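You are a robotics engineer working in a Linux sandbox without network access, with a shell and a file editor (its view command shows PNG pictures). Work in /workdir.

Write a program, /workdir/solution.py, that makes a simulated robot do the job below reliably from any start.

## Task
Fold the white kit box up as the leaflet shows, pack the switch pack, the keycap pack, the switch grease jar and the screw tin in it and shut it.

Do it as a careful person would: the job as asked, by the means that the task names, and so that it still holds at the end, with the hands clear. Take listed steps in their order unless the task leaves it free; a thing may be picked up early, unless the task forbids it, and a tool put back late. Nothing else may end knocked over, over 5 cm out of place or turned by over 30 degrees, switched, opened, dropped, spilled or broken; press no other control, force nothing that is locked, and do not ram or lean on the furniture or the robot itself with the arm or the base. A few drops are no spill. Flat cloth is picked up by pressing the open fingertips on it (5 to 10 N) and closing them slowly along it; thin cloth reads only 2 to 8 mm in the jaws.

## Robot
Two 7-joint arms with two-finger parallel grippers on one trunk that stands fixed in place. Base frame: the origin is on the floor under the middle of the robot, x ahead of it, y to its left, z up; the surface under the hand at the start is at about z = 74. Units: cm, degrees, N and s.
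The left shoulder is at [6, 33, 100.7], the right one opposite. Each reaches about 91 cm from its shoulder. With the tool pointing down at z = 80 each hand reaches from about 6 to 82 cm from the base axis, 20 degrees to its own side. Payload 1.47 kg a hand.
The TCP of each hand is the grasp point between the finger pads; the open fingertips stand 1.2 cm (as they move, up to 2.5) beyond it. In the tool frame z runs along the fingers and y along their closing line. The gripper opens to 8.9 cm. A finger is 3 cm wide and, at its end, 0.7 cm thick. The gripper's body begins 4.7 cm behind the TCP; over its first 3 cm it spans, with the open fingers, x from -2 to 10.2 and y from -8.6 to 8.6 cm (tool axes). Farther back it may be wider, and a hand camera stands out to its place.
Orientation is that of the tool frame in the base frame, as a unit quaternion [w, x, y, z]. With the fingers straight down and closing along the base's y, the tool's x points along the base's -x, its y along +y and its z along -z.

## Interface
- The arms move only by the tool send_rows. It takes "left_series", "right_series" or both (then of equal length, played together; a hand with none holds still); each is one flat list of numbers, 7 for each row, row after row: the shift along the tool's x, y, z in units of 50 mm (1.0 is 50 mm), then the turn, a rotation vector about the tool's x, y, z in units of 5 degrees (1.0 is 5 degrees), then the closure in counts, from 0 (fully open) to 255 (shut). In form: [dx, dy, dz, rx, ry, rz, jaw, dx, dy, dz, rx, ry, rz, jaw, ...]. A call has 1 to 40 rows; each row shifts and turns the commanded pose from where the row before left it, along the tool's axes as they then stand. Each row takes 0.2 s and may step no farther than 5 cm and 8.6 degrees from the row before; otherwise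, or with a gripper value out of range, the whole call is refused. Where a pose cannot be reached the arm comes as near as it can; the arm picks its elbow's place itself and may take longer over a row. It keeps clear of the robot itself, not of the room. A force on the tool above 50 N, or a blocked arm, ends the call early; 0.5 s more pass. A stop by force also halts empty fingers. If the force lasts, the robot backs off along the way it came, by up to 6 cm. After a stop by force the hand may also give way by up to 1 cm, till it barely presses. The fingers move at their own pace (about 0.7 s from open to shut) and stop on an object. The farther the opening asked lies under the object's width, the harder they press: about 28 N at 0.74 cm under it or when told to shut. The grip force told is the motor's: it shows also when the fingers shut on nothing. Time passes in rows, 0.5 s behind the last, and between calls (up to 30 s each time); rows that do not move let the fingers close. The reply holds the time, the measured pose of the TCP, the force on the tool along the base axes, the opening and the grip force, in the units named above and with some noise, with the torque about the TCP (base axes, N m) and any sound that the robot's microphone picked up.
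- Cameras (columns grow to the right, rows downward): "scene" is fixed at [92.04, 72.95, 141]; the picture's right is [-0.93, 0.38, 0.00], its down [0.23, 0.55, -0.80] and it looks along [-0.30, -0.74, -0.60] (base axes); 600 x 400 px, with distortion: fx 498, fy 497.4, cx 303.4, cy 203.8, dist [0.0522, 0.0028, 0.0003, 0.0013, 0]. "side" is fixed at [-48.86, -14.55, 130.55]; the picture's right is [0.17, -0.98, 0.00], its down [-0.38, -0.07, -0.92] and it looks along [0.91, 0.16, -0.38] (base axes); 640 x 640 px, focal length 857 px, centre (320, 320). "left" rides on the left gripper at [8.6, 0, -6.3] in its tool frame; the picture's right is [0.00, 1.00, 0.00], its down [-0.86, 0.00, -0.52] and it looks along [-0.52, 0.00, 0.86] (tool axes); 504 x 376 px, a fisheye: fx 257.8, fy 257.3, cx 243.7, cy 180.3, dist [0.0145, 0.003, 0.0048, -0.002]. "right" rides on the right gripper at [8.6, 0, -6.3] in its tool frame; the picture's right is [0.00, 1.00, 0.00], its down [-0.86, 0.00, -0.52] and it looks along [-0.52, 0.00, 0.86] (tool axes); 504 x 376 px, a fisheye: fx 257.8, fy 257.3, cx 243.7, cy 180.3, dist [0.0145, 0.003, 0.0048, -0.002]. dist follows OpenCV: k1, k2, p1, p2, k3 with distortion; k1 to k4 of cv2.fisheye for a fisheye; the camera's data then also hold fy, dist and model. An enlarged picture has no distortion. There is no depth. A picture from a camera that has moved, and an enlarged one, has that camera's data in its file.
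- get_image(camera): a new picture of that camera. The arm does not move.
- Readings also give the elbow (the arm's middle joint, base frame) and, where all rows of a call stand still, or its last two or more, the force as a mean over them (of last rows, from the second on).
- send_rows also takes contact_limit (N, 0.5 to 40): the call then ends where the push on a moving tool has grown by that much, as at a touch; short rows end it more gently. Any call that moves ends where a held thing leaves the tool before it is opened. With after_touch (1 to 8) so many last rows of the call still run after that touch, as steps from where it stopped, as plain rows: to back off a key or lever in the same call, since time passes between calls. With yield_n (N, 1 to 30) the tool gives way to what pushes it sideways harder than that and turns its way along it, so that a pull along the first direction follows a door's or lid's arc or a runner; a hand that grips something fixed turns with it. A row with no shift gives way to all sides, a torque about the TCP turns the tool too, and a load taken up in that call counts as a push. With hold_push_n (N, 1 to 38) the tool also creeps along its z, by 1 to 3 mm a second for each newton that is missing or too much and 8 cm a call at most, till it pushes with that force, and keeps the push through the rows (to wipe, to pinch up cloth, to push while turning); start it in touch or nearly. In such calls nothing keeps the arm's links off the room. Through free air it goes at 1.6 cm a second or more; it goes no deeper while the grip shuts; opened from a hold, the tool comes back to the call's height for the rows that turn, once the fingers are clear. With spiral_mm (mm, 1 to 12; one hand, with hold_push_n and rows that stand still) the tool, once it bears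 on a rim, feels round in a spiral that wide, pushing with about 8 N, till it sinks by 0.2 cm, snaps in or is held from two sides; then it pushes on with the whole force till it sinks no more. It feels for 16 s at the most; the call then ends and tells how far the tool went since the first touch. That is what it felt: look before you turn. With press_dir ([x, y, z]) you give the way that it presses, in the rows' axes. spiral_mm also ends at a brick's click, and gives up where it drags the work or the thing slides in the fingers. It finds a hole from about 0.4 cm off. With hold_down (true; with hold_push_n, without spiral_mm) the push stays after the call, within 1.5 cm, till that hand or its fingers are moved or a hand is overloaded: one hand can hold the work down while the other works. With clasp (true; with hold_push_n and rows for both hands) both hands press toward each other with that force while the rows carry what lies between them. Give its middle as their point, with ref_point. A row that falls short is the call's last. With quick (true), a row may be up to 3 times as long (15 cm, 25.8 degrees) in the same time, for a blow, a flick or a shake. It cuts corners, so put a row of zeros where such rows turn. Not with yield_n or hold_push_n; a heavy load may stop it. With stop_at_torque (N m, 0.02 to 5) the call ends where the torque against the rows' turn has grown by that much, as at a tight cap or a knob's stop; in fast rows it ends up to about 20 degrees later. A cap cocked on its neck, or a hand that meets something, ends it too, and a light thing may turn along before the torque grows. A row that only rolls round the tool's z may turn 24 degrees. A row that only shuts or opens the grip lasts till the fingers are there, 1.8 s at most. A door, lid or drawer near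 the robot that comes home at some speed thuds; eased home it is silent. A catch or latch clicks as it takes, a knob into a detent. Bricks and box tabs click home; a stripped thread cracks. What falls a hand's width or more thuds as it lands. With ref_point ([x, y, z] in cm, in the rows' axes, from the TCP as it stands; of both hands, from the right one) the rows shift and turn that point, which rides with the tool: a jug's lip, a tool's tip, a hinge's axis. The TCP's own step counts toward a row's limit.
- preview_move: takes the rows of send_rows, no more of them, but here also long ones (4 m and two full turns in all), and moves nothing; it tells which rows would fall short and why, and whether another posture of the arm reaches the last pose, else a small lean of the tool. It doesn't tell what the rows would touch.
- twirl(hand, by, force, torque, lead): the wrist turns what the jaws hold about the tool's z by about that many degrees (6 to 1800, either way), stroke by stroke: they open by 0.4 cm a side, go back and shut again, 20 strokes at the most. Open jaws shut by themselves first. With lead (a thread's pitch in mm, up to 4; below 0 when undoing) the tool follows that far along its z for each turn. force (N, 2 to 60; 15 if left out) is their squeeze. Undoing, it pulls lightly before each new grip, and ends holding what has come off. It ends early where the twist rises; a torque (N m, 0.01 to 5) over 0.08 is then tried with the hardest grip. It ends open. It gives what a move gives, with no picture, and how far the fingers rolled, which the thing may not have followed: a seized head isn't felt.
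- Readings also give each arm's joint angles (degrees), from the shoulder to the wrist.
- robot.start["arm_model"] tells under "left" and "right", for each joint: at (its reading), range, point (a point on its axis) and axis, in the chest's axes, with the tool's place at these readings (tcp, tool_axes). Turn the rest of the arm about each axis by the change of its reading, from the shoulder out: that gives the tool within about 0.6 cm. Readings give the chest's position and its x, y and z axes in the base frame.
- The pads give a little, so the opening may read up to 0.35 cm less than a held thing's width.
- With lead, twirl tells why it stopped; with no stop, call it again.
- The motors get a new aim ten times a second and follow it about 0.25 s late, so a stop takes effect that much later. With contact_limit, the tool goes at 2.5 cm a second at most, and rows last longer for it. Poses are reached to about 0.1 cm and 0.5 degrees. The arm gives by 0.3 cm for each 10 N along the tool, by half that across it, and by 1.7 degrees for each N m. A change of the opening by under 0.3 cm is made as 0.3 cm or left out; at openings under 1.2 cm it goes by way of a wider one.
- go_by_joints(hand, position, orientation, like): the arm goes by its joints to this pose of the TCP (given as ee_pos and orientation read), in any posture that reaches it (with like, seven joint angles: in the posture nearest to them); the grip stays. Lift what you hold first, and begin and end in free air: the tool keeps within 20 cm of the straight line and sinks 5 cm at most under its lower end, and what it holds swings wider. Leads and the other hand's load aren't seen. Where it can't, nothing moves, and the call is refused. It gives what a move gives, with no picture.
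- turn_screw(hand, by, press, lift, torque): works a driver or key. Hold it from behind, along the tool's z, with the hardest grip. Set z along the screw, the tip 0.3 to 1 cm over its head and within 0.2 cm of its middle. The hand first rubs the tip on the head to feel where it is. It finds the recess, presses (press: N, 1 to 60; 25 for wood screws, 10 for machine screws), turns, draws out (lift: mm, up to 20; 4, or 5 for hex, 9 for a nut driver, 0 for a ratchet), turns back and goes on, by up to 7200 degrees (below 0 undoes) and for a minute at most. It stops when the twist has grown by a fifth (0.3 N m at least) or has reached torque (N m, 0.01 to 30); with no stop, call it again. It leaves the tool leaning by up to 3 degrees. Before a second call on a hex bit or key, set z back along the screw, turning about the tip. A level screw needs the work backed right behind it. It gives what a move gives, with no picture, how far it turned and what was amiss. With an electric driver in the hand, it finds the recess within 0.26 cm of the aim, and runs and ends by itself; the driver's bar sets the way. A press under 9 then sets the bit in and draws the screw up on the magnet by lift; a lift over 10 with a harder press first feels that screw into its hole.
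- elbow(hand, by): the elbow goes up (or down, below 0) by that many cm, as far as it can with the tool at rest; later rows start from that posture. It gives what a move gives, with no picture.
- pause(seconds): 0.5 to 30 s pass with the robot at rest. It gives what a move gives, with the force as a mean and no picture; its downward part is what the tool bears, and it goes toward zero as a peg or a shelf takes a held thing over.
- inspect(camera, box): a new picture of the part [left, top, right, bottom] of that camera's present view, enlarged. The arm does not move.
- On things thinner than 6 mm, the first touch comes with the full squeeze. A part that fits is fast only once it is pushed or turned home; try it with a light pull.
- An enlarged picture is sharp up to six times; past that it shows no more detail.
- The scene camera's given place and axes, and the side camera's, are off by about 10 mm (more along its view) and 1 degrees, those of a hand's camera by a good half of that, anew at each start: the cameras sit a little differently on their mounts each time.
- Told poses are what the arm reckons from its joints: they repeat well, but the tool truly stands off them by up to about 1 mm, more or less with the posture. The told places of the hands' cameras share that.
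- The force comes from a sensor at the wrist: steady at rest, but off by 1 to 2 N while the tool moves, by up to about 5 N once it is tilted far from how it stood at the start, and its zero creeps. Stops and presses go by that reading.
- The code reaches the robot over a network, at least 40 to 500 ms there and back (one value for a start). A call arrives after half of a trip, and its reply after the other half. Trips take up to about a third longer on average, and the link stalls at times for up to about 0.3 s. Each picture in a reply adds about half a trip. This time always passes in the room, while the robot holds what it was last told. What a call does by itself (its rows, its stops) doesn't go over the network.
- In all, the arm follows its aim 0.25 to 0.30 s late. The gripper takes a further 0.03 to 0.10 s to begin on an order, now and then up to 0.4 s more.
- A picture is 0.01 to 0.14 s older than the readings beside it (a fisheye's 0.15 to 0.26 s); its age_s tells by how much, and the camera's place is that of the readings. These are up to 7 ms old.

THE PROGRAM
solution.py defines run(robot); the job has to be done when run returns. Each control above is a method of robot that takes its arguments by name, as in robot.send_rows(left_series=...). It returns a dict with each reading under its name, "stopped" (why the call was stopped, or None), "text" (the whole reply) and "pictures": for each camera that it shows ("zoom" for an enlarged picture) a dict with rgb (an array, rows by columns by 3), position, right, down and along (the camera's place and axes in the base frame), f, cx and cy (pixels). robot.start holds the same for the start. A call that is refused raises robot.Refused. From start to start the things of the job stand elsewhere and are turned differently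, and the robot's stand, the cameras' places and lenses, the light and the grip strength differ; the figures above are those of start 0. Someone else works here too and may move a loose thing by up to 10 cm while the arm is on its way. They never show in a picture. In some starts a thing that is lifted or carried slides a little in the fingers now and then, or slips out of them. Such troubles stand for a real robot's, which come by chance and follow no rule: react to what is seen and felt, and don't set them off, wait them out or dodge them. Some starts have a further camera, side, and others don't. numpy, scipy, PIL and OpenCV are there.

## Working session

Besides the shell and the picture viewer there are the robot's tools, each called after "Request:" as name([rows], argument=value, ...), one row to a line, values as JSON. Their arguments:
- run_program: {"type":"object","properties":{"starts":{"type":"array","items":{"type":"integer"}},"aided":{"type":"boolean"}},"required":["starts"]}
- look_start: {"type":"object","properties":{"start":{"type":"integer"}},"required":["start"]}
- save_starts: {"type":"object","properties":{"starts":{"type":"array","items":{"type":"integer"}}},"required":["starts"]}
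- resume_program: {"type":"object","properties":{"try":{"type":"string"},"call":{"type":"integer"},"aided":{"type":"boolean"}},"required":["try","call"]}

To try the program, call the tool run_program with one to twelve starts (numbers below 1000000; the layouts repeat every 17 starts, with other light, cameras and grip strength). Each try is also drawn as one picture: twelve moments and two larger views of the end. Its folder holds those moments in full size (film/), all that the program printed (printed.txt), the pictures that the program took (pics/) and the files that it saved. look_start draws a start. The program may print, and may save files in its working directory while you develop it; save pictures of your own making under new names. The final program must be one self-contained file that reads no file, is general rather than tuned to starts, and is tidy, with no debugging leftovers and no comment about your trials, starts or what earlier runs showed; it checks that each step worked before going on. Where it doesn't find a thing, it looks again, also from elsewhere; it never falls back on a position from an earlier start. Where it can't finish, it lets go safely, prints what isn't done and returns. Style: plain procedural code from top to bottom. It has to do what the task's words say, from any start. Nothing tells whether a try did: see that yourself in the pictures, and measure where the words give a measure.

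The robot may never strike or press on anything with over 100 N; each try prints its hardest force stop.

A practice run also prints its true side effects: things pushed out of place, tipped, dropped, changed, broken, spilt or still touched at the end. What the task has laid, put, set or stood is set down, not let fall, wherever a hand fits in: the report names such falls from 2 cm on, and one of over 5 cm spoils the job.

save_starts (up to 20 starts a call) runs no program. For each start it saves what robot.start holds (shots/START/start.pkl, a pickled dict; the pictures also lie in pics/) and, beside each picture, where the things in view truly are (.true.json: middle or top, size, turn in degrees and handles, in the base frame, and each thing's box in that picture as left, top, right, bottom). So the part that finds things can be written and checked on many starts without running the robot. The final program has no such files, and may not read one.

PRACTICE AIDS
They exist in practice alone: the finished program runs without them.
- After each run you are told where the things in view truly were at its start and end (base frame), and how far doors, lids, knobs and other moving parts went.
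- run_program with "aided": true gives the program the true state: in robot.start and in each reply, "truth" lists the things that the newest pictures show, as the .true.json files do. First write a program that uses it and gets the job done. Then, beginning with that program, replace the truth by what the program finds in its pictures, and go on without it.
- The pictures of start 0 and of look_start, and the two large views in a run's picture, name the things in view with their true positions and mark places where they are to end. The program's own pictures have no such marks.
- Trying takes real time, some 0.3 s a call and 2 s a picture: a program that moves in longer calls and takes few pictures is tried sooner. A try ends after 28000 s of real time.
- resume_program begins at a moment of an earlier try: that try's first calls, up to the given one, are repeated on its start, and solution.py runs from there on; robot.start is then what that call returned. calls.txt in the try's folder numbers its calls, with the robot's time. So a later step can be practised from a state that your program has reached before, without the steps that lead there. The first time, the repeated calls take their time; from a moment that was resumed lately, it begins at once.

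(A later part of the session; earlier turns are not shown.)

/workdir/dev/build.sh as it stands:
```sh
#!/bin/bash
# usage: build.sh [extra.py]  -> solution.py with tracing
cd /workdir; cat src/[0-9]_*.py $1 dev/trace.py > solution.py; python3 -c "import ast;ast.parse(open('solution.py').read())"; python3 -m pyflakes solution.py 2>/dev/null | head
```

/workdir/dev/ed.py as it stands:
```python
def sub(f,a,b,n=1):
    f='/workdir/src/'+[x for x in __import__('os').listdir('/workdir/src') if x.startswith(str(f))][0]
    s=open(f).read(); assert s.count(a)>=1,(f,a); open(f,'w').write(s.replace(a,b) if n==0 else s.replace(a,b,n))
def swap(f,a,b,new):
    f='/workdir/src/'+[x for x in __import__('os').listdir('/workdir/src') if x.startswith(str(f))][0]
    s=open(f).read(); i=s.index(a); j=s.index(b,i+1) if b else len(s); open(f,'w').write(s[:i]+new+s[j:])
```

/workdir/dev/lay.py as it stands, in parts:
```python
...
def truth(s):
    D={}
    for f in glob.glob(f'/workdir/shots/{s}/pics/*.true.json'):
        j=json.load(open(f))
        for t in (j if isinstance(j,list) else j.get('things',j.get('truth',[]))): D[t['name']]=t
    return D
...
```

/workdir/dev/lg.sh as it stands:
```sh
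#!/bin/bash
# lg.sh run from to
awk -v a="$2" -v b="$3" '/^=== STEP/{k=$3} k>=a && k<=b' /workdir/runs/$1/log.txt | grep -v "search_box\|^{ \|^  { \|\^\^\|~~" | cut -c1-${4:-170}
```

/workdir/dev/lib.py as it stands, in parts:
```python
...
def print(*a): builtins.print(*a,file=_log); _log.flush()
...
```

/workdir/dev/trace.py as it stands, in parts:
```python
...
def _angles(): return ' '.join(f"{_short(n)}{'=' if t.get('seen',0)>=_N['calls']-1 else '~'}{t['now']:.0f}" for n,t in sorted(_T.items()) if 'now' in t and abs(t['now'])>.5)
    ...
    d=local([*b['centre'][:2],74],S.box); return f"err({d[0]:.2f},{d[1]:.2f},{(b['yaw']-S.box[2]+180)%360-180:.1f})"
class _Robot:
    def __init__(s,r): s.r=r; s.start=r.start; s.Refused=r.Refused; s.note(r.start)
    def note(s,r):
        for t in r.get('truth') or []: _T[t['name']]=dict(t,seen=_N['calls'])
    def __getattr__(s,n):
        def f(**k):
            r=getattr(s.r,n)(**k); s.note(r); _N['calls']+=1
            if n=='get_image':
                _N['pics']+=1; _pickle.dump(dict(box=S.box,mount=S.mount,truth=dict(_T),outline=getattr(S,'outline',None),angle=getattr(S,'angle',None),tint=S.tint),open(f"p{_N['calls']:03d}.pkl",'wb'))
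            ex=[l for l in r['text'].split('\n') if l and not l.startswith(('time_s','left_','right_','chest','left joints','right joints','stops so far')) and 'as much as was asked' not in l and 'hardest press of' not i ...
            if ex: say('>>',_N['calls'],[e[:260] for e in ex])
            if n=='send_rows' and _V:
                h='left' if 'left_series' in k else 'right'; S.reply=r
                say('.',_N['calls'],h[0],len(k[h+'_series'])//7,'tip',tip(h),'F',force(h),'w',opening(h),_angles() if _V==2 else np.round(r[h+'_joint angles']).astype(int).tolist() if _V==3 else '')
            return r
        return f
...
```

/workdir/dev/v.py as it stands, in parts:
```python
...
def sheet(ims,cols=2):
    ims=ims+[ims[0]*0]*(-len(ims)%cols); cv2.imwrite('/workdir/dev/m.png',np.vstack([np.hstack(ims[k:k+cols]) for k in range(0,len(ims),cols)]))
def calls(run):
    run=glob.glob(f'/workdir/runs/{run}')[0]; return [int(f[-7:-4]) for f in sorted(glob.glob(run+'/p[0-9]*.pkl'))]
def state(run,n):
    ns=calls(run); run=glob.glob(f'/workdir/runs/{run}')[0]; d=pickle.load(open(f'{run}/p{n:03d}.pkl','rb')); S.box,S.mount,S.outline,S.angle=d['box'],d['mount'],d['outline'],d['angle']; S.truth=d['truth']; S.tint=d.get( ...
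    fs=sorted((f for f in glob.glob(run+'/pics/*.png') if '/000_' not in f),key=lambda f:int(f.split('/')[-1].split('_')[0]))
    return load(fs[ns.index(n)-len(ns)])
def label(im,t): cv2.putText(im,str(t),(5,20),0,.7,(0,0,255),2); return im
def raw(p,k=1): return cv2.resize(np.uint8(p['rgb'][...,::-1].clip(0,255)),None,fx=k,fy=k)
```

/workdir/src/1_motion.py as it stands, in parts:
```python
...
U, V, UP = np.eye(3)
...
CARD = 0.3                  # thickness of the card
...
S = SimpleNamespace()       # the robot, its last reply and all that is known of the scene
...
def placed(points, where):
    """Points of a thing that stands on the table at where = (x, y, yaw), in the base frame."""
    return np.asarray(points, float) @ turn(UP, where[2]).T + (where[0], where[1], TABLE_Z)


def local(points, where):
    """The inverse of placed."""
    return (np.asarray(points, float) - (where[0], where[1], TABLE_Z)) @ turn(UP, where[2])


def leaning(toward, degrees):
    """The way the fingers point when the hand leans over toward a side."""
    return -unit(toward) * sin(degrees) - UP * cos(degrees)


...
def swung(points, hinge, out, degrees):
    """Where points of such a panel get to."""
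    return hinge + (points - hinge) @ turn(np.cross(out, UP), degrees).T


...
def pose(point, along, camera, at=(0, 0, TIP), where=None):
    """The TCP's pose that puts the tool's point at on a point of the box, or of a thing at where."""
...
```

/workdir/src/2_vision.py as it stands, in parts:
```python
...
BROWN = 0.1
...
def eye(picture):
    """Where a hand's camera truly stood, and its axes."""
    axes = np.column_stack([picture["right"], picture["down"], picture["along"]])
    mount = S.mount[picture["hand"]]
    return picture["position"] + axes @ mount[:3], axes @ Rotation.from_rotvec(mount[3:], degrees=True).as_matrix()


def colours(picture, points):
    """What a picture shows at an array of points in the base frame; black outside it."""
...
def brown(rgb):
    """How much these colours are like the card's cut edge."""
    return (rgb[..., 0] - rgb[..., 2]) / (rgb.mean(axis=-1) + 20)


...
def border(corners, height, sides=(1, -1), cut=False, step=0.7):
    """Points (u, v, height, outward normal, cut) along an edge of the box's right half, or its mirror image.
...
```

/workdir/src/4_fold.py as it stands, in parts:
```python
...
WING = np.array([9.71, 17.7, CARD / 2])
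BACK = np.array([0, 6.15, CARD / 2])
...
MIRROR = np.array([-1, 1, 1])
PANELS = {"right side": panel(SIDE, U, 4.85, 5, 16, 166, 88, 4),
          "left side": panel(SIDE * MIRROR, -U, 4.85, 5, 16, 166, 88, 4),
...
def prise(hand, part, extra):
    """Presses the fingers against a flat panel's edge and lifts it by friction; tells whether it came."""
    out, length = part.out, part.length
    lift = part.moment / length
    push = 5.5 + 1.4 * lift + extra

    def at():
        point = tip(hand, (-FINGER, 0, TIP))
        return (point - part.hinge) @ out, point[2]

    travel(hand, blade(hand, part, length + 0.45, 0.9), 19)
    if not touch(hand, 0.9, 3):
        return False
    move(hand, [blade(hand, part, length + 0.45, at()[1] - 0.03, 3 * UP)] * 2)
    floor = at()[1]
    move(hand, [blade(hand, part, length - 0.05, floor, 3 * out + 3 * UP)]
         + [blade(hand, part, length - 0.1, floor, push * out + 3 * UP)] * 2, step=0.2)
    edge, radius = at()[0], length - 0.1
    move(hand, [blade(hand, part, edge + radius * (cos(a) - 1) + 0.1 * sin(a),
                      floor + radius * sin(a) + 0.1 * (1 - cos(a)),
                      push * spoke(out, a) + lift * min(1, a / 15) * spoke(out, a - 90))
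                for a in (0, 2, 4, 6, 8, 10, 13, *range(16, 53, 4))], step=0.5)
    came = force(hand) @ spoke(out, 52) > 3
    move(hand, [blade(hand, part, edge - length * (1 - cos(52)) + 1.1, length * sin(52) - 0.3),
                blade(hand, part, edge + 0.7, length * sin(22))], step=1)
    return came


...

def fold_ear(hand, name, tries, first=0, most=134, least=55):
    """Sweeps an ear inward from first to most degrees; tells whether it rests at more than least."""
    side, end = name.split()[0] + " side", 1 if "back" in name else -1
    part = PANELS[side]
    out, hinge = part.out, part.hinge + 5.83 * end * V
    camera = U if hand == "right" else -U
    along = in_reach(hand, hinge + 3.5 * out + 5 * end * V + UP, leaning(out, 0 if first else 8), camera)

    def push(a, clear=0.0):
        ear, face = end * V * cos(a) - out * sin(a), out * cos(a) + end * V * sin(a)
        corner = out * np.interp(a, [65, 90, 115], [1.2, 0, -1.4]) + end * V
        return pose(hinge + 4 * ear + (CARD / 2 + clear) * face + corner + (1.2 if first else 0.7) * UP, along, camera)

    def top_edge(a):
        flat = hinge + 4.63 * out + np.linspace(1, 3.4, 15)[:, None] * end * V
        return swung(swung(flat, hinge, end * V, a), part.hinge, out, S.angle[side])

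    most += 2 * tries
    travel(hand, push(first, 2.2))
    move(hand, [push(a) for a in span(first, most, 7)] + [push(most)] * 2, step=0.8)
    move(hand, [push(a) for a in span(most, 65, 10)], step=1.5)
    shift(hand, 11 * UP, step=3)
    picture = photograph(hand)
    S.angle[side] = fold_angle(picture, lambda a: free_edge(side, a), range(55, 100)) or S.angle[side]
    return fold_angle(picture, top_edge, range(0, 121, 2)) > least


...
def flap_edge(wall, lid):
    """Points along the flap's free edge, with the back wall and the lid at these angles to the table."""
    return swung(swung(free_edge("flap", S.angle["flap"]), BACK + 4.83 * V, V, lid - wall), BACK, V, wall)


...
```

View /workdir/dev/m.png

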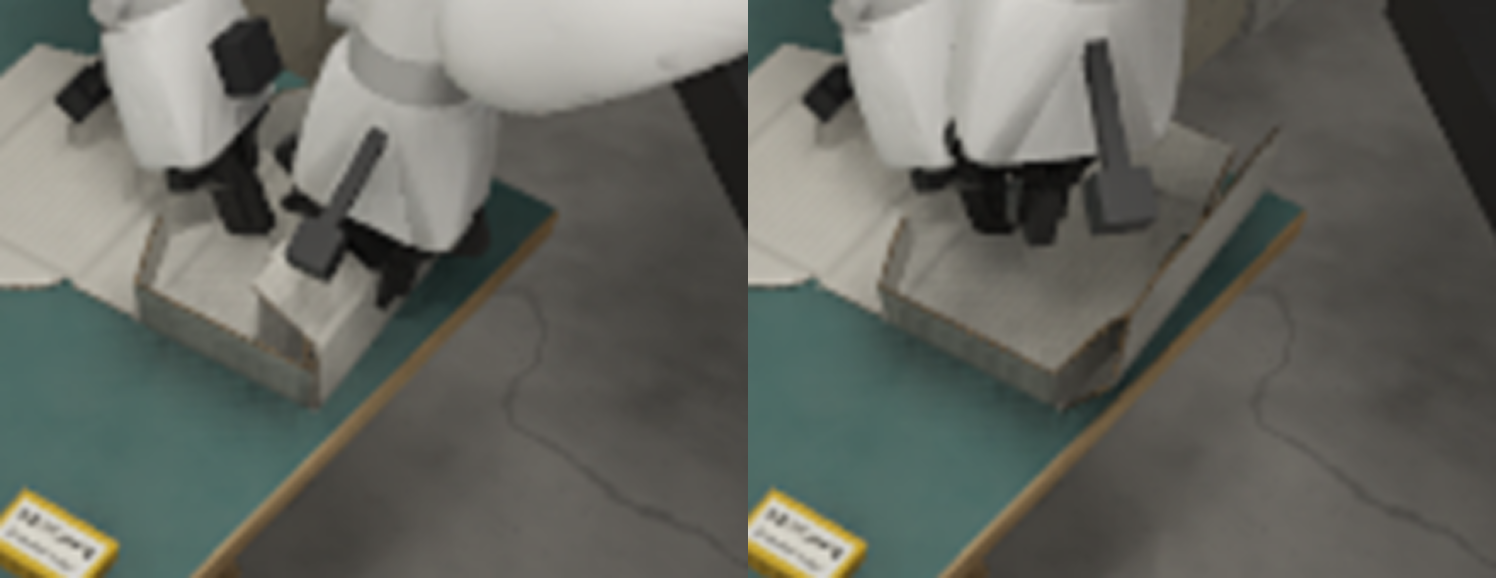

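```bash
cd /workdir; for r in 060_start4 060_start6; do echo $r; dev/lg.sh $r 6 6 250 | sed -E 's/ (rbe|lbe|rfe|lfe|rs|ls|fw|wt|iw)=[-0-9]*//g' | cut -c1-190; done
```

```text
060_start4
=== STEP 6 fold_back_wall call 310 t 637.1
  fit 315 [[25, 0], [29, 27]] [  34.77   -7.73 -131.43] err(-0.06,-0.14,0.4)
  bear left tip [-4.57  0.09  0.59] F [ 2.    3.63 24.6 ] q [47.8, 19.6, -0.8, 131.0, 33.6, 24.1, 64.4]
  fit 321 [[25, 0]] [  34.73   -7.78 -131.63] err(-0.12,-0.14,0.6)
} hold left 28 ->  call 321 t 656.9 rlw=86 lf=71 llw=88
  angle 328 89 | rlw=86 lf=71 llw=88
  angle 328 92 | rlw=86 lf=71 llw=88
} fold_ear right right back ear 0 60 170 80 -> True call 328 t 672.5 rlw=86 lf=71 llw=88
  . 329 r 1 tip [ 7.77  8.69 12.41] F [ 0.17 -0.65 -0.4 ] w 2.99 rlw=86 lf=71 llw=88
  . 330 r 20 tip [10.03 19.58  5.88] F [-0.04 -0.71 -0.5 ] w 2.99 rlw=86 lf=71 llw=88
  . 331 r 4 tip [ 9.76 17.24  1.52] F [ 0.03 -0.64 -0.4 ] w 2.99 rlw=86 lf=71 llw=88
  . 332 r 1 tip [ 9.67 17.18  1.55] F [-2.57 -1.47 -0.4 ] w 0.33 rlw=87 lf=71 llw=88
  . 333 r 40 tip [ 9.85 12.83  8.99] F [ 2.1  -1.48 -1.6 ] w 0.33 bw=43 l=3 rlw=87 lf=71 llw=88
  . 334 r 1 tip [ 9.82 12.83  9.01] F [ 0.61 -1.6  -1.4 ] w 0.33 bw=43 l=3 rlw=87 lf=71 llw=88
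  . 335 r 1 tip [ 9.86 12.91  9.1 ] F [ 0.11 -0.43 -0.3 ] w 2.99 bw=35 l=1 rlw=86 lf=71 llw=88
  . 336 r 2 tip [10.11 11.   14.78] F [ 0.31 -0.66 -0.3 ] w 2.99 bw=35 l=1 rlw=86 lf=71 llw=88
  . 337 r 1 tip [10.14 10.96 14.8 ] F [-0.11 -0.63 -0.4 ] w 0.0 bw=35 l=1 rlw=86 lf=71 llw=88
  . 338 r 20 tip [14.02  6.01 20.03] F [ 0.18 -0.51 -0.3 ] w 0.0 bw=35 l=1 rlw=86 lf=71 llw=88
  . 339 r 1 tip [14.02  6.01 20.02] F [ 0.25 -0.58 -0.3 ] w 0.0 bw=35 l=1 rlw=86 lf=71 llw=88
  angle 340 5 | bw=35 l=1 rlw=86 lf=71 llw=88
} raise_lid right back wall 0 -> False call 340 t 701.1 bw=35 l=1 rlw=86 lf=71 llw=88
  fit 349 [[23, 12], [26, 34]] [  34.67   -7.61 -131.6 ] err(-0.03,-0.12,-0.4)
  bear left tip [-4.47  0.16  0.6 ] F [ 2.56  3.74 24.5 ] q [46.2, 19.5, 0.7, 131.1, 33.8, 24.1, 63.9]
  fit 355 [[24, 12]] [  34.65   -7.56 -131.01] err(-0.08,-0.14,-1.0)
} hold left 28 ->  call 355 t 726.5 bw=35 l=1 rlw=86 lf=71 llw=88
  . 356 r 1 tip [19.95 19.21 17.03] F [ 0.17 -0.65 -0.5 ] w 2.99 bw=35 l=1 rlw=86 lf=71 llw=88
  . 357 r 16 tip [ 9.88 19.42  7.27] F [0.54 4.36 2.6 ] w 3.12 bw=25 rlw=86 lf=110 llw=88
  . 358 r 1 tip [ 9.99 19.15  7.12] F [0.24 5.16 2.9 ] w 3.12 bw=25 l=1 rlw=83 lf=116 llw=88
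  . 359 r 4 tip [ 9.85 16.61  2.32] F [ 0.34 -0.23  0.  ] w 2.99 bw=8 l=-2 rlw=72 lf=73 llw=88
  . 360 r 1 tip [ 9.76 16.56  2.36] F [-3.16 -1.87 -0.5 ] w 0.33 bw=8 l=-3 rlw=87 lf=72 llw=88
  . 361 r 40 tip [ 9.82 12.54  8.82] F [-1.16 -2.76 -5.2 ] w 0.33 bw=48 l=-1 rlw=86 lf=72 llw=88
  . 362 r 1 tip [ 9.81 12.54  8.84] F [ 0.03 -0.64 -0.3 ] w 2.99 bw=33 l=-1 rlw=86 lf=72 llw=88
  . 363 r 2 tip [10.15 10.71 14.67] F [ 0.11 -0.57 -0.4 ] w 2.99 bw=33 l=-1 rlw=86 lf=72 llw=88
  . 364 r 1 tip [10.18 10.69 14.66] F [-0.03 -0.56 -0.5 ] w 0.0 bw=33 l=-1 rlw=86 lf=72 llw=88
  . 365 r 20 tip [14.04  5.79 19.93] F [ 0.04 -0.5  -0.4 ] w 0.0 bw=33 l=-1 rlw=86 lf=72 llw=88
  . 366 r 1 tip [14.08  5.97 20.02] F [ 0.1  -0.71 -0.4 ] w 0.0 bw=33 l=-1 rlw=86 lf=72 llw=88
  . 367 r 1 tip [14.04  6.   20.03] F [-0.03 -0.42 -0.4 ] w 0.0 bw=33 l=-1 rlw=86 lf=72 llw=88
  angle 368 8 | bw=33 l=-1 rlw=86 lf=72 llw=88
} raise_lid right back wall 1 -> False call 368 t 756.5 bw=33 l=-1 rlw=86 lf=72 llw=88
  fit 376 [[25, 11], [28, 35]] [  34.62   -7.43 -132.14] err(-0.09,-0.10,0.1)
  bear left tip [-4.55  0.21  0.61] F [ 0.87  1.87 25.5 ] q [44.9, 19.5, 1.6, 131.0, 32.3, 24.5, 64.0]
  fit 382 [[19, 11]] [  34.65   -7.51 -132.49] err(-0.12,-0.18,0.5)
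} hold left 28 ->  call 382 t 780.8 bw=33 l=-1 rlw=86 lf=72 llw=88
  . 383 r 1 tip [19.86 19.3  17.01] F [ 0.11 -0.57 -0.3 ] w 2.99 bw=33 l=-1 rlw=86 lf=72 llw=88
  . 384 r 15 tip [10.01 18.84  7.78] F [1.57 1.69 1.4 ] w 3.08 bw=24 rlw=85 lf=101 llw=88
  . 385 r 1 tip [ 9.99 18.77  7.79] F [1.76 2.53 1.6 ] w 3.12 bw=24 rlw=85 lf=101 llw=88
  . 386 r 4 tip [ 9.81 17.97  3.51] F [ 7.76 14.98  7.2 ] w 3.48 l=16 rlw=66 lf=120 llw=88
  . 387 r 1 tip [ 9.77 17.62  3.27] F [ 7.05 10.69  2.3 ] w 2.97 bw=1 l=10 rlw=75 lf=124 llw=88
  >> 388 ['stopped in row 24 (right hand): the held thing left the tool; the commanded pose is now the measured one']
  . 388 r 39 tip [ 9.97  5.95 11.26] F [1.51 0.42 1.8 ] w 0.33 bw=38 l=10 rlw=85 lf=72 llw=88
  . 389 r 1 tip [ 9.93  5.97 11.18] F [ 0.26 -0.44 -0.1 ] w 2.99 bw=16 l=10 rlw=85 lf=72 llw=88
  . 390 r 2 tip [10.16  1.56 15.28] F [ 0.48 -0.24 -0.1 ] w 2.99 bw=16 l=10 rlw=85 lf=72 llw=88
  . 391 r 1 tip [10.18  1.53 15.28] F [ 0.4  -0.44 -0.2 ] w 0.0 bw=16 l=10 rlw=85 lf=72 llw=88
  . 392 r 20 tip [14.    6.11 19.98] F [ 0.18 -0.65 -0.3 ] w 0.0 bw=16 l=10 rlw=85 lf=72 llw=88
  . 393 r 1 tip [13.91  5.98 19.99] F [ 0.18 -0.65 -0.2 ] w 0.0 bw=16 l=10 rlw=85 lf=72 llw=88
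  . 394 r 1 tip [13.91  5.99 19.99] F [ 0.17 -0.79 -0.3 ] w 0.0 bw=16 l=10 rlw=85 lf=72 llw=88
  angle 395 44 | bw=16 l=10 rlw=85 lf=72 llw=88
} raise_lid right back wall 2 -> True call 395 t 806.1 bw=16 l=10 rlw=85 lf=72 llw=88
060_start6
=== STEP 6 fold_back_wall call 424 t 851.1
  fit 430 [[22, 0], [25, 33]] [  37.19  -11.84 -137.42] err(-0.03,-0.03,0.4)
  bear left tip [-4.65  0.11  0.59] F [ 1.31  0.83 24.5 ] q [28.1, 28.4, 18.9, 119.3, 10.8, 27.3, 76.4]
  fit 436 [[21, 0]] [  37.24  -11.8  -137.11] err(0.03,-0.03,0.1)
} hold left 28 ->  call 436 t 870.3 rlw=86 lf=70 llw=88
  angle 443 90 | rlw=86 lf=70 llw=88
  angle 443 90 | rlw=86 lf=70 llw=88
} fold_ear right right back ear 0 60 170 80 -> True call 443 t 885.5 rlw=86 lf=70 llw=88
  . 444 r 1 tip [ 7.79  8.71 12.33] F [-0.3   0.41 -0.1 ] w 3.0 rlw=86 lf=70 llw=88
  . 445 r 20 tip [ 9.95 19.67  5.87] F [-0.38  0.62  0.3 ] w 3.0 rlw=86 lf=70 llw=88
  . 446 r 1 tip [10.02 19.54  5.92] F [-0.32  0.84  0.5 ] w 3.0 rlw=86 lf=70 llw=88
  . 447 r 4 tip [ 9.72 17.19  1.49] F [-0.39  0.9   0.3 ] w 3.0 rlw=86 lf=70 llw=88
  . 448 r 1 tip [ 9.68 17.15  1.51] F [-2.92  0.37  0.5 ] w 0.32 rlw=87 lf=70 llw=88
  . 449 r 40 tip [ 9.71 12.72  9.08] F [-2.5  -4.49 -6.3 ] w 0.27 bw=46 rlw=87 lf=70 llw=88
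  . 450 r 1 tip [ 9.68 12.73  9.09] F [-3.01 -4.02 -6.5 ] w 0.32 bw=46 rlw=87 lf=70 llw=88
  . 451 r 1 tip [ 9.7  12.67  9.15] F [-0.06 -0.21 -0.6 ] w 3.0 bw=33 rlw=86 l=-1 lf=70 llw=88
  . 452 r 2 tip [10.1  10.92 14.68] F [-0.49 -0.09 -0.4 ] w 3.0 bw=33 rlw=86 l=-1 lf=70 llw=88
  . 453 r 1 tip [10.12 10.91 14.7 ] F [-0.14 -0.01 -0.6 ] w 0.0 bw=33 rlw=86 l=-1 lf=70 llw=88
  . 454 r 20 tip [14.04  5.91 19.93] F [-0.31  0.55 -0.1 ] w 0.0 bw=33 rlw=86 l=-1 lf=70 llw=88
  . 455 r 1 tip [13.96  6.03 20.05] F [-0.15  0.28 -0.3 ] w 0.0 bw=33 rlw=86 l=-1 lf=70 llw=88
  . 456 r 1 tip [13.94  6.02 20.06] F [-0.08  0.21 -0.1 ] w 0.0 bw=33 rlw=86 l=-1 lf=70 llw=88
  angle 457 32 | bw=33 rlw=86 l=-1 lf=70 llw=88
} raise_lid right back wall 0 -> True call 457 t 916.7 bw=33 rlw=86 l=-1 lf=70 llw=88
```

```bash
cd /workdir; for r in 060_start4 060_start6; do echo $r; dev/lg.sh $r 8 8 250 | sed -E 's/ (rbe|lbe|rfe|lfe|rs|ls|fw|wt|iw)=[-0-9]*//g' | cut -c1-190 | head -24; done; dev/lg.sh 062_start13 2 2 200 | grep -v "fit " | head -30
```

```text
060_start4
=== STEP 8 shut_lid call 516 t 1006.5
  fit 520 [[26, 5], [51, 20]] [  34.41   -6.79 -134.92] err(-0.06,-0.22,-0.1)
  } unfold_arm left ->  call 524 t 1027.3 bw=16 l=20 rlw=85 lf=72 llw=88
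  bear left tip [-6.77 -7.11  4.68] F [-0.78  0.35 17.7 ] q [132.1, -19.7, -106.7, 160.5, -42.5, -8.3, -156.9]
  fit 530 [[25, 6]] [  34.37   -6.76 -134.62] err(-0.06,-0.16,-0.4)
} hold left 18 ->  call 530 t 1036.7 bw=16 l=20 rlw=85 lf=72 llw=88
  . 531 r 1 tip [20.09 18.94 16.96] F [-0.07 -0.49 -0.2 ] w 8.89 bw=16 l=20 rlw=85 lf=72 llw=88
  . 532 r 13 tip [ 4.5  14.8  10.05] F [0.78 1.06 0.7 ] w 8.89 bw=14 l=21 rlw=85 lf=76 llw=88
  . 533 r 31 tip [ 4.54 -4.2  11.34] F [-0.5  -0.49  1.5 ] w 8.89 bw=14 l=76 rlw=85 lf=104 llw=88
  . 534 r 8 tip [ 4.45 -1.97 11.61] F [-0.21 -0.49 -0.4 ] w 4.8 bw=14 l=76 rlw=85 lf=104 llw=88
  . 535 r 18 tip [ 4.48 -2.67  6.51] F [-0.07 -0.21 -0.1 ] w 3.92 bw=18 l=76 rlw=85 lf=104 llw=88
  . 536 r 10 tip [ 4.54 -3.96  6.79] F [-0.35 -0.21 -0.1 ] w 4.51 bw=18 l=76 rlw=85 lf=104 llw=88
  . 537 r 7 tip [ 4.47 -4.27  4.84] F [-0.   -0.14  0.  ] w 4.51 bw=18 l=76 rlw=85 lf=104 llw=88
  . 538 r 9 tip [ 4.5  -4.33 12.8 ] F [-0.07 -0.07 -0.1 ] w 4.51 bw=18 l=76 rlw=85 lf=104 llw=88
} swing_lid_shut  ->  call 538 t 1063.4 bw=18 l=76 rlw=85 lf=104 llw=88
  } unfold_arm left ->  call 543 t 1078.2 bw=18 l=36 rlw=85 lf=72 llw=88
  angle 546 10.05 | bw=18 l=36 rlw=85 lf=72 llw=88
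  angle 546 10.1 | bw=18 l=36 rlw=85 lf=72 llw=88
} is_shut  -> False call 546 t 1080.9 bw=18 l=36 rlw=85 lf=72 llw=88
} unfold_arm right ->  call 549 t 1086.5 bw=18 l=36 rlw=85 lf=72 llw=88
angle 553 0 | bw=18 l=36 rlw=85 lf=72 llw=88
Traceback (most recent call last):
  File "solution.py", line 1353, in run
    exec(name+'()' if name.isidentifier() else name,globals())
060_start6
=== STEP 8 shut_lid call 570 t 1095.8
  fit 574 [[19, 11], [59, 21]] [  37.22  -11.83 -136.92] err(-0.08,-0.11,-0.1)
  bear left tip [-6.81 -7.24  4.61] F [ 0.72 -0.26 15.7 ] q [34.9, 8.2, 14.8, 142.7, 82.4, 11.7, 106.5]
  fit 581 [[22, 12]] [  37.36  -11.91 -137.11] err(-0.03,-0.26,0.1)
} hold left 18 ->  call 581 t 1114.2 bw=33 rlw=86 l=-1 lf=70 llw=88
  . 582 r 1 tip [20.22 18.78 17.03] F [-0.06 -0.21  0.1 ] w 8.88 bw=33 rlw=86 l=-1 lf=70 llw=88
  . 583 r 13 tip [ 4.51 16.59  7.21] F [-0.51  0.34  0.2 ] w 8.88 bw=33 rlw=86 l=-1 lf=70 llw=88
  . 584 r 37 tip [ 4.52 -4.12 11.37] F [-1.54  1.72  1.8 ] w 8.88 bw=33 rlw=86 l=42 lf=70 llw=88
  . 585 r 8 tip [ 4.47 -1.87 11.65] F [-0.24  0.77  2.  ] w 4.81 bw=33 rlw=86 l=43 lf=70 llw=88
  . 586 r 18 tip [ 4.46 -2.61  6.65] F [-1.21 -2.02  0.6 ] w 3.92 bw=33 rlw=87 l=75 lf=110 llw=88
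  . 587 r 10 tip [ 4.49 -3.86  6.88] F [0.2  0.36 1.2 ] w 4.51 bw=33 rlw=87 l=79 lf=98 llw=88
  . 588 r 7 tip [ 4.45 -4.04  5.02] F [1.34 2.31 7.6 ] w 4.59 bw=33 rlw=88 l=92 lf=88 llw=88
  . 589 r 9 tip [ 4.52 -3.96 13.01] F [-0.15  0.28  0.2 ] w 4.51 bw=33 rlw=88 l=91 lf=88 llw=88
} swing_lid_shut  ->  call 589 t 1141.7 bw=33 rlw=88 l=91 lf=88 llw=88
  angle 595 10.05 | bw=87 rlw=88 l=91 lf=88 llw=88
  angle 595 10.05 | bw=87 rlw=88 l=91 lf=88 llw=88
} is_shut  -> True call 595 t 1155.8 bw=87 rlw=88 l=91 lf=88 llw=88
END {'calls': 595, 'pics': 88} t 1155.8 real 1738 bw=87 rlw=88 l=91 lf=88 llw=88
=== STEP 2 fold_left_side_and_ears call 86 t 165.2
  } unfold_arm left ->  call 93 t 179.9 rbe=-39 rfe~-39 rs=89
  } unfold_arm left ->  call 101 t 196.0 rbe=-39 rfe=-39 rs=89
} calibrate_left  ->  call 108 t 211.4 rbe=-39 rfe~-39 rs=89
  bear right tip [ 4.53 -0.04  0.65] F [-3.97  0.71 26.4 ] q [9.0, -0.6, 14.8, 159.4, 47.5, 16.0, 102.9]
} hold right 28 ->  call 118 t 225.2 rbe=-39 rfe=-39 rs=89
  } prise left 0 -> True call 124 t 241.0 ls=26 rbe=-39 rfe=-39 rs=89
    . 125 l 1 tip [-17.42   0.06   0.45] F [ 0.22 -0.33  0.  ] w 0.0 ls=26 rbe=-39 rfe=-39 rs=89
    . 126 l 32 tip [-8.24 -0.01  2.1 ] F [ -8.75 -10.46  20.1 ] w 0.0 lbe=-42 lfe=-42 ls=152 rbe=-39 rfe=-39 rs=89
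    . 127 l 11 tip [-13.94   0.03   2.85] F [ 0.2  -0.47 -0.1 ] w 0.0 lbe=-32 lfe=-32 ls=81 rbe=-39 rfe=-39 rs=89
  } overbend left ->  call 127 t 251.8 lbe=-32 lfe=-32 ls=81 rbe=-39 rfe=-39 rs=89
  angle 130 82 | lbe=-32 lfe=-32 ls=81 rbe=-39 rfe=-39 rs=89
} crease left left side 0 -> False call 130 t 254.2 lbe=-32 lfe=-32 ls=81 rbe=-39 rfe=-39 rs=89
  bear right tip [ 4.54 -0.01  0.63] F [-4.09  2.67 24.9 ] q [9.5, -0.7, 14.2, 159.4, 47.9, 16.3, 102.4]
} hold right 28 ->  call 144 t 276.5 lbe~-32 lfe=-32 ls=81 rbe=-39 rfe=-39 rs=89
    . 146 l 5 tip [-17.36  -0.     0.4 ] F [ 0.33 -0.14 -0.4 ] w 0.0 lbe=-32 lfe=-32 ls=81 rbe=-39 rfe=-39 rs=89
    . 147 l 33 tip [-7.87 -0.11  1.59] F [ -6.77 -10.35  18.9 ] w 0.0 lbe=-78 lfe=-78 ls=161 rbe=-39 rfe=-39 rs=89
    . 148 l 11 tip [-13.88  -0.04   2.84] F [ 0.28 -0.05 -0.3 ] w 0.0 lbe=-38 lfe=-38 ls=89 rbe=-39 rfe=-39 rs=89
  } overbend left ->  call 148 t 292.3 lbe=-38 lfe=-38 ls=89 rbe=-39 rfe=-39 rs=89
  angle 151 89 | lbe=-38 lfe=-38 ls=89 rbe=-39 rfe=-39 rs=89
} crease left left side 1 -> True call 151 t 294.6 lbe=-38 lfe=-38 ls=89 rbe=-39 rfe=-39 rs=89
  >> 152 ['stopped in row 12 (left hand): the force on the tool passed its limit at 58 N (the readings are from after the stop); the commanded pose is now the measured one']
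  . 152 l 12 tip [-13.82 -10.78   3.38] F [ 0.08 -4.41  5.3 ] w 0.0 lbe~-38 lfe=-36 ls=82 rbe=-39 rfe=-39 rs=89
  bear right tip [4.53 0.1  0.62] F [-4.32  2.63 24.7 ] q [8.8, -0.6, 14.5, 159.3, 47.4, 16.3, 103.1]
} hold right 28 ->  call 166 t 321.7 lbe~-39 lfe=-36 ls=82 rbe=-39 rfe=-39 rs=89
  >> 167 ['stopped in row 15 (left hand): the force on the tool passed its limit at 60 N (the readings are from after the stop); the commanded pose is now the measured one']
  . 167 l 15 tip [-13.74 -10.76   3.43] F [-0.5  -3.72  5.  ] w 0.0 lbe~-39 lfe=-36 ls=82 rbe=-39 rfe=-39 rs=89
  bear right tip [4.61 0.01 0.65] F [-4.07  2.43 25.2 ] q [9.0, -0.8, 14.5, 159.6, 48.2, 16.3, 102.7]
} hold right 28 ->  call 183 t 351.4 lbe~-39 lfe=-36 ls=82 rbe=-39 rfe=-39 rs=89
  >> 184 ['stopped in row 15 (left hand): the force on the tool passed its limit at 59 N (the readings are from after the stop); the commanded pose is now the measured one']
```

```bash
cd /workdir; cat > /tmp/f.py <<'E'
exec(open('dev/v.py').read())
def px(p,pts):
    pos,ax=eye(p); d=(placed(pts,S.box)-pos)@ax; r=np.hypot(d[:,0],d[:,1]); a=np.arctan2(r,d[:,2]); s=a*np.polyval([*p['dist'][::-1],1],a*a)/r
    return np.c_[p['cx']+p['f']*d[:,0]*s,p['cy']+p['fy']*d[:,1]*s]
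ims=[]
for run,n,a in (('060_start4',340,35),('060_start6',457,33),('060_start4',349,35),('060_start4',343,35)):
    if n not in calls(run): n=min(c for c in calls(run) if c>=n)
    p=state(run,n); im=raw(p,1.5)
    for q in px(p,flap_edge(a,a)): cv2.circle(im,tuple(int((x+.5)*1.5) for x in q),1,(255,0,0),-1)
    ims.append(label(im,f'{run} {n} {p["hand"]}'))
sheet(ims)
E
python3 /tmp/f.py
```

```text
(no output)
```

View /workdir/dev/m.png

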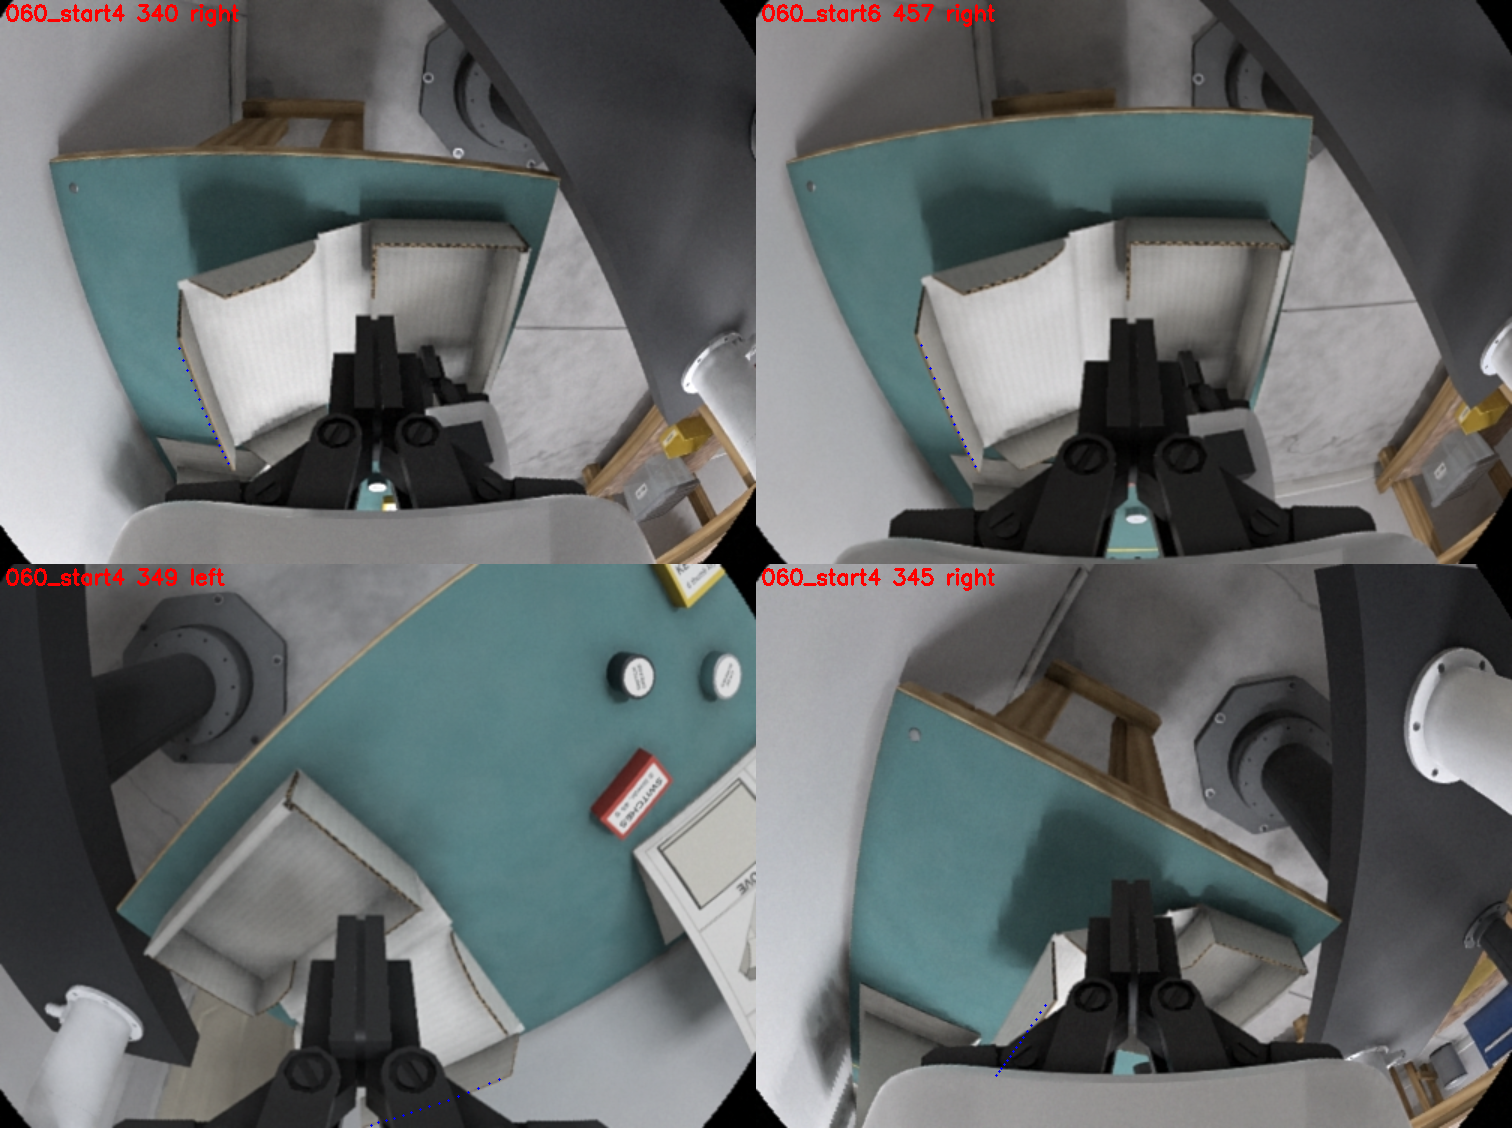

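```bash
cd /workdir; for r in 1 13 4 8; do echo $r; dev/lg.sh 062_start$r 1 2 200 | grep -v "fit \|unfold\|bear\|hold " | grep -v "l 1 \|r 1 " | head -19 | cut -c1-130; done
```

```text
1
=== STEP 1 fold_right_side call 23 t 31.7
  } prise right 0 -> True call 41 t 71.3 rs=21
    . 43 r 32 tip [ 8.17 -0.01  1.77] F [10.11 -3.33 14.6 ] w 0.0 rbe=-58 rfe=-58 rs=156
    . 44 r 11 tip [13.94  0.06  2.9 ] F [-0.07  0.07 -0.2 ] w 0.0 rbe=-33 rfe=-33 rs=82
  } overbend right ->  call 44 t 81.8 rbe=-33 rfe=-33 rs=82
  angle 47 82 | rbe=-33 rfe=-33 rs=82
} crease right right side 0 -> False call 47 t 84.8 rbe=-33 rfe=-33 rs=82
    . 59 r 5 tip [17.31  0.03  0.31] F [0.07 0.07 0.  ] w 0.0 rbe=-33 rfe=-33 rs=82
    . 60 r 33 tip [ 7.88 -0.03  1.5 ] F [12.53 -3.99 19.9 ] w 0.0 rbe=-79 rfe=-79 rs=161
    . 61 r 11 tip [13.87  0.07  2.81] F [-0.07  0.07  0.  ] w 0.0 rbe=-38 rfe=-38 rs=88
  } overbend right ->  call 61 t 116.2 rbe=-38 rfe=-38 rs=88
  angle 64 88 | rbe=-38 rfe=-38 rs=88
} crease right right side 1 -> True call 64 t 118.6 rbe=-38 rfe=-38 rs=88
} bring_box  ->  call 81 t 153.1 rbe=-38 rfe=-38 rs=88
=== STEP 2 fold_left_side_and_ears call 82 t 154.3
} calibrate_left  ->  call 100 t 194.9 rbe=-38 rfe~-38 rs=88
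  } prise left 0 -> True call 116 t 224.1 ls=23 rbe=-38 rfe=-38 rs=88
    . 118 l 33 tip [-8.42  0.    2.09] F [-6.94 -8.44 19.  ] w 0.0 lbe=-34 lfe=-34 ls=149 rbe=-38 rfe=-38 rs=88
    . 119 l 11 tip [-14.03  -0.04   2.73] F [0.57 0.72 0.5 ] w 0.0 lbe=-22 lfe=-22 ls=79 rbe=-38 rfe=-38 rs=88
13
=== STEP 1 fold_right_side call 20 t 29.0
  } prise right 0 -> True call 42 t 74.7 rs=22
    . 44 r 32 tip [8.16 0.09 1.9 ] F [ 7.95 -5.43 16.4 ] w 0.0 rbe=-55 rfe=-55 rs=155
    . 45 r 11 tip [13.97  0.16  2.9 ] F [ 0.04 -0.31 -0.4 ] w 0.0 rbe=-34 rfe=-34 rs=82
  } overbend right ->  call 45 t 85.6 rbe=-34 rfe=-34 rs=82
  angle 48 82 | rbe=-34 rfe=-34 rs=82
} crease right right side 0 -> False call 48 t 87.9 rbe=-34 rfe=-34 rs=82
    . 60 r 5 tip [17.36  0.03  0.37] F [ 0.2  -0.55  0.5 ] w 0.0 rbe=-34 rfe=-34 rs=82
    . 61 r 33 tip [ 7.88 -0.02  1.56] F [ 6.06 -8.53 23.2 ] w 0.0 rbe=-79 rfe=-79 rs=161
    . 62 r 11 tip [13.87 -0.03  2.85] F [-0.13 -0.18  0.1 ] w 0.0 rbe=-39 rfe=-39 rs=89
  } overbend right ->  call 62 t 119.5 rbe=-39 rfe=-39 rs=89
  angle 65 88 | rbe=-39 rfe=-39 rs=89
} crease right right side 1 -> True call 65 t 121.8 rbe=-39 rfe=-39 rs=89
} bring_box  ->  call 85 t 163.9 rbe=-39 rfe=-39 rs=89
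=== STEP 2 fold_left_side_and_ears call 86 t 165.2
} calibrate_left  ->  call 108 t 211.4 rbe=-39 rfe~-39 rs=89
  } prise left 0 -> True call 124 t 241.0 ls=26 rbe=-39 rfe=-39 rs=89
    . 126 l 32 tip [-8.24 -0.01  2.1 ] F [ -8.75 -10.46  20.1 ] w 0.0 lbe=-42 lfe=-42 ls=152 rbe=-39 rfe=-39 rs=89
    . 127 l 11 tip [-13.94   0.03   2.85] F [ 0.2  -0.47 -0.1 ] w 0.0 lbe=-32 lfe=-32 ls=81 rbe=-39 rfe=-39 rs=89
4
=== STEP 1 fold_right_side call 26 t 43.3
  } prise right 0 -> True call 47 t 91.2 rs=22
    . 49 r 32 tip [8.04 0.07 1.57] F [11.35 -0.42 15.1 ] w 0.0 rbe=-76 rfe=-76 rs=160
    . 50 r 11 tip [13.8   0.01  2.85] F [0.14 0.01 0.3 ] w 0.0 rbe=-37 rfe=-37 rs=84
  } overbend right ->  call 50 t 102.4 rbe=-37 rfe=-37 rs=84
  angle 53 84 | rbe=-37 rfe=-37 rs=84
} crease right right side 0 -> True call 53 t 105.0 rbe=-37 rfe=-37 rs=84
} bring_box  ->  call 72 t 145.0 rbe=-37 rfe=-37 rs=84
=== STEP 2 fold_left_side_and_ears call 73 t 146.7
} calibrate_left  ->  call 93 t 192.7 rbe=-37 rfe~-37 rs=84
  } prise left 0 -> True call 112 t 230.1 ls=26 rbe=-37 rfe=-37 rs=84
    . 114 l 32 tip [-8.19 -0.1   1.99] F [-8.   -9.54 19.  ] w 0.0 lbe=-47 lfe=-47 ls=153 rbe=-37 rfe=-37 rs=84
    . 115 l 11 tip [-13.93  -0.01   2.87] F [-0.08 -0.21 -0.7 ] w 0.0 lbe=-33 lfe=-33 ls=81 rbe=-37 rfe=-37 rs=84
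  } overbend left ->  call 115 t 241.3 lbe=-33 lfe=-33 ls=81 rbe=-37 rfe=-37 rs=84
  angle 118 82 | lbe=-33 lfe=-33 ls=81 rbe=-37 rfe=-37 rs=84
} crease left left side 0 -> False call 118 t 243.9 lbe=-33 lfe=-33 ls=81 rbe=-37 rfe=-37 rs=84
    . 133 l 5 tip [-17.38   0.01   0.38] F [ 0.05 -0.36 -0.6 ] w 0.0 lbe=-33 lfe=-33 ls=81 rbe=-37 rfe=-37 rs=84
    . 134 l 33 tip [-7.86 -0.06  1.53] F [-5.74 -7.85 18.  ] w 0.0 lbe=-78 lfe=-78 ls=161 rbe=-37 rfe=-37 rs=84
    . 135 l 11 tip [-13.85   0.01   2.93] F [ 0.12 -0.29 -0.5 ] w 0.0 lbe=-38 lfe=-38 ls=89 rbe=-37 rfe=-37 rs=84
8
=== STEP 1 fold_right_side call 19 t 31.5
  } prise right 0 -> True call 35 t 68.0 rs=22
    . 37 r 32 tip [ 8.01 -0.03  1.6 ] F [ 9.17 -0.87 13.1 ] w 0.0 rbe=-72 rfe=-72 rs=160
    . 38 r 11 tip [13.88 -0.02  2.85] F [-0.02  0.36  0.  ] w 0.0 rbe=-35 rfe=-35 rs=82
  } overbend right ->  call 38 t 79.0 rbe=-35 rfe=-35 rs=82
  angle 41 83 | rbe=-35 rfe=-35 rs=82
} crease right right side 0 -> False call 41 t 82.2 rbe=-35 rfe=-35 rs=82
    . 54 r 5 tip [17.34 -0.    0.38] F [ 0.05  0.09 -0.1 ] w 0.0 rbe=-35 rfe=-35 rs=82
    . 55 r 33 tip [ 7.85 -0.03  1.54] F [10.62 -2.33 19.  ] w 0.0 rbe=-79 rfe=-79 rs=161
    . 56 r 11 tip [13.95 -0.04  2.89] F [ 0.38  0.24 -0.2 ] w 0.0 rbe=-39 rfe=-39 rs=89
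  } overbend right ->  call 56 t 116.4 rbe=-39 rfe=-39 rs=89
  angle 59 89 | rbe=-39 rfe=-39 rs=89
} crease right right side 1 -> True call 59 t 119.6 rbe=-39 rfe=-39 rs=89
} bring_box  ->  call 79 t 159.8 rbe=-39 rfe~-39 rs=89
=== STEP 2 fold_left_side_and_ears call 80 t 161.2
} calibrate_left  ->  call 100 t 205.8 rbe=-39 rfe~-39 rs=89
  } prise left 0 -> True call 117 t 237.8 ls=29 rbe=-39 rfe=-39 rs=89
    . 119 l 33 tip [-8.32  0.02  2.17] F [ -6.98 -10.1   18.9 ] w 0.0 lbe=-38 lfe=-38 ls=150 rbe=-39 rfe=-39 rs=89
    . 120 l 11 tip [-13.91  -0.01   2.83] F [ 0.01 -0.14  0.  ] w 0.0 lbe=-31 lfe=-31 ls=80 rbe=-39 rfe=-39 rs=89
```

```bash
cd /workdir; python3 - <<'E'
exec(open('/workdir/dev/ed.py').read())
sub(4,'4.85, 5, 16, 166, 88, 4)','4.85, 5, 16, 172, 88, 5)',0)
sub(4,'push * out + 3 * UP)] * 2, step=0.2)','push * out + 3 * UP)] * 2, step=0.09)')
sub(4,'def fold_ear(hand, name, tries, first=0, most=134, least=55):','def fold_ear(hand, name, tries, first=-45, most=134, least=55):')
sub(4,'+ UP, leaning(out, 0 if first else 8), camera)','+ UP, -UP, camera)')
sub(4,'''        corner = out * np.interp(a, [65, 90, 115], [1.2, 0, -1.4]) + end * V
        return pose(hinge + 4 * ear + (CARD / 2 + clear) * face + corner + (1.2 if first else 0.7) * UP, along, camera)''',
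'''        corner = out * np.interp(a, [0, 65, 90, 115], [1.5, 1.2, 0, -1.4]) + end * V * np.interp(a, [-15, 10], [-1, 1])
        return pose(hinge + 4 * ear + (CARD / 2 + clear) * face + corner + 1.2 * UP, along, camera)''')
s=open('/workdir/dev/trace.py').read()
s=s.replace("""if _V==3 else '')""","""if _V==3 else _angles()+_strip() if _V==4 else '')""")
s=s.replace("class _Robot:","""def _strip():
    g=lambda n,k: np.round(local(np.ravel(_T['white kit box'+n][k])[:3],S.box)[1:],1).tolist()
    try: return f" | box{g('','centre')} t{_T['white kit box']['tilt']} wt{g(' wall top','pivot')} iw{g(' inner wall','pivot')} h{g(' inner wall','handles')}"
    except KeyError: return ''
class _Robot:""")
open('/workdir/dev/trace.py','w').write(s)
E
cat > /tmp/e.py <<'E'
STEPS=['set_out','fold_right_side','fold_left_side_and_ears','fold_front']
TRACE=dict(hold=0,crease=0,prise=0,overbend=2,fold_ear=2,roll_front_wall=4,lock_front_wall=2,bring_box=0,calibrate_left=0,discover_box=0,unfold_arm=0)
E
dev/build.sh /tmp/e.py
cat > /tmp/f.py <<'E'
exec(open('dev/v.py').read())
from scipy.ndimage import gaussian_filter
def lid_edges(wall,lid):
    wing=border([(12.45,13.55),(13.72,15.85),(13.72,20),(10.6,21.25)],CARD/2,[1],step=.4)[:,:3]
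    return swung(swung(swung(wing,WING,U,S.angle['right wing']),BACK+4.83*V,V,lid-wall),BACK,V,wall)
def lid_angles(p):
    walls,folds=np.arange(0,95,2),np.arange(-10,95,2)
    wing=swung(border([(12.45,13.55),(13.72,15.85),(13.72,20),(10.6,21.25)],CARD/2,[1],step=.4)[:,:3],WING,U,S.angle['right wing'])
    folded=np.array([swung(wing,BACK+4.83*V,V,a) for a in folds])
    lines=dict(p,rgb=cv2.dilate(brown(cv2.blur(p['rgb'],(3,3))),np.ones((3,3))).clip(0,2*BROWN))
    shown=gaussian_filter([colours(lines,placed(swung(folded,BACK,V,a),S.box)).mean(axis=1) for a in walls],.7)
    i,j=np.unravel_index(shown.argmax(),shown.shape)
    s2=shown.copy(); s2[max(0,i-6):i+7,max(0,j-9):j+10]=0
    return walls[i],folds[j],shown.max(),s2.max()
for run,n in (('060_start4',340),('060_start4',368),('060_start4',395),('060_start4',553),('060_start6',457),('060_start4',328),('060_start6',443),('060_start4',349),('060_start4',345)):
    p=state(run,n); t=time.time(); print(run,n,lid_angles(p),[S.truth['white kit box '+k]['now'] for k in ('back wall','lid')],round(time.time()-t,2),S.angle['right wing'])
E
python3 /tmp/f.py
```

```text
060_start4 340 (np.int64(28), np.int64(14), np.float32(0.1283431), np.float32(0.121146746)) [34.7, 0.6] 0.01 87
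060_start4 368 (np.int64(24), np.int64(16), np.float32(0.12935852), np.float32(0.12404956)) [32.7, -0.9] 0.01 87
060_start4 395 (np.int64(0), np.int64(46), np.float32(0.115906514), np.float32(0.11066226)) [16.5, 10.2] 0.01 87
060_start4 553 (np.int64(94), np.int64(60), np.float32(0.1168793), np.float32(0.10991464)) [18.2, 35.9] 0.01 87
060_start6 457 (np.int64(36), np.int64(-4), np.float32(0.15066837), np.float32(0.13841851)) [33.0, -0.8] 0.01 87
060_start4 328 (np.int64(0), np.int64(2), np.float32(0.14302331), np.float32(0.12727758)) [0.1, 0.1] 0.01 87
060_start6 443 (np.int64(0), np.int64(4), np.float32(0.15053236), np.float32(0.13784602)) [0.1, 0.1] 0.01 87
060_start4 349 (np.int64(34), np.int64(82), np.float32(0.09902349), np.float32(0.09819026)) [34.7, 0.6] 0.01 87
060_start4 345 (np.int64(84), np.int64(66), np.float32(0.08401289), np.float32(0.079339094)) [34.7, 0.6] 0.01 87
```

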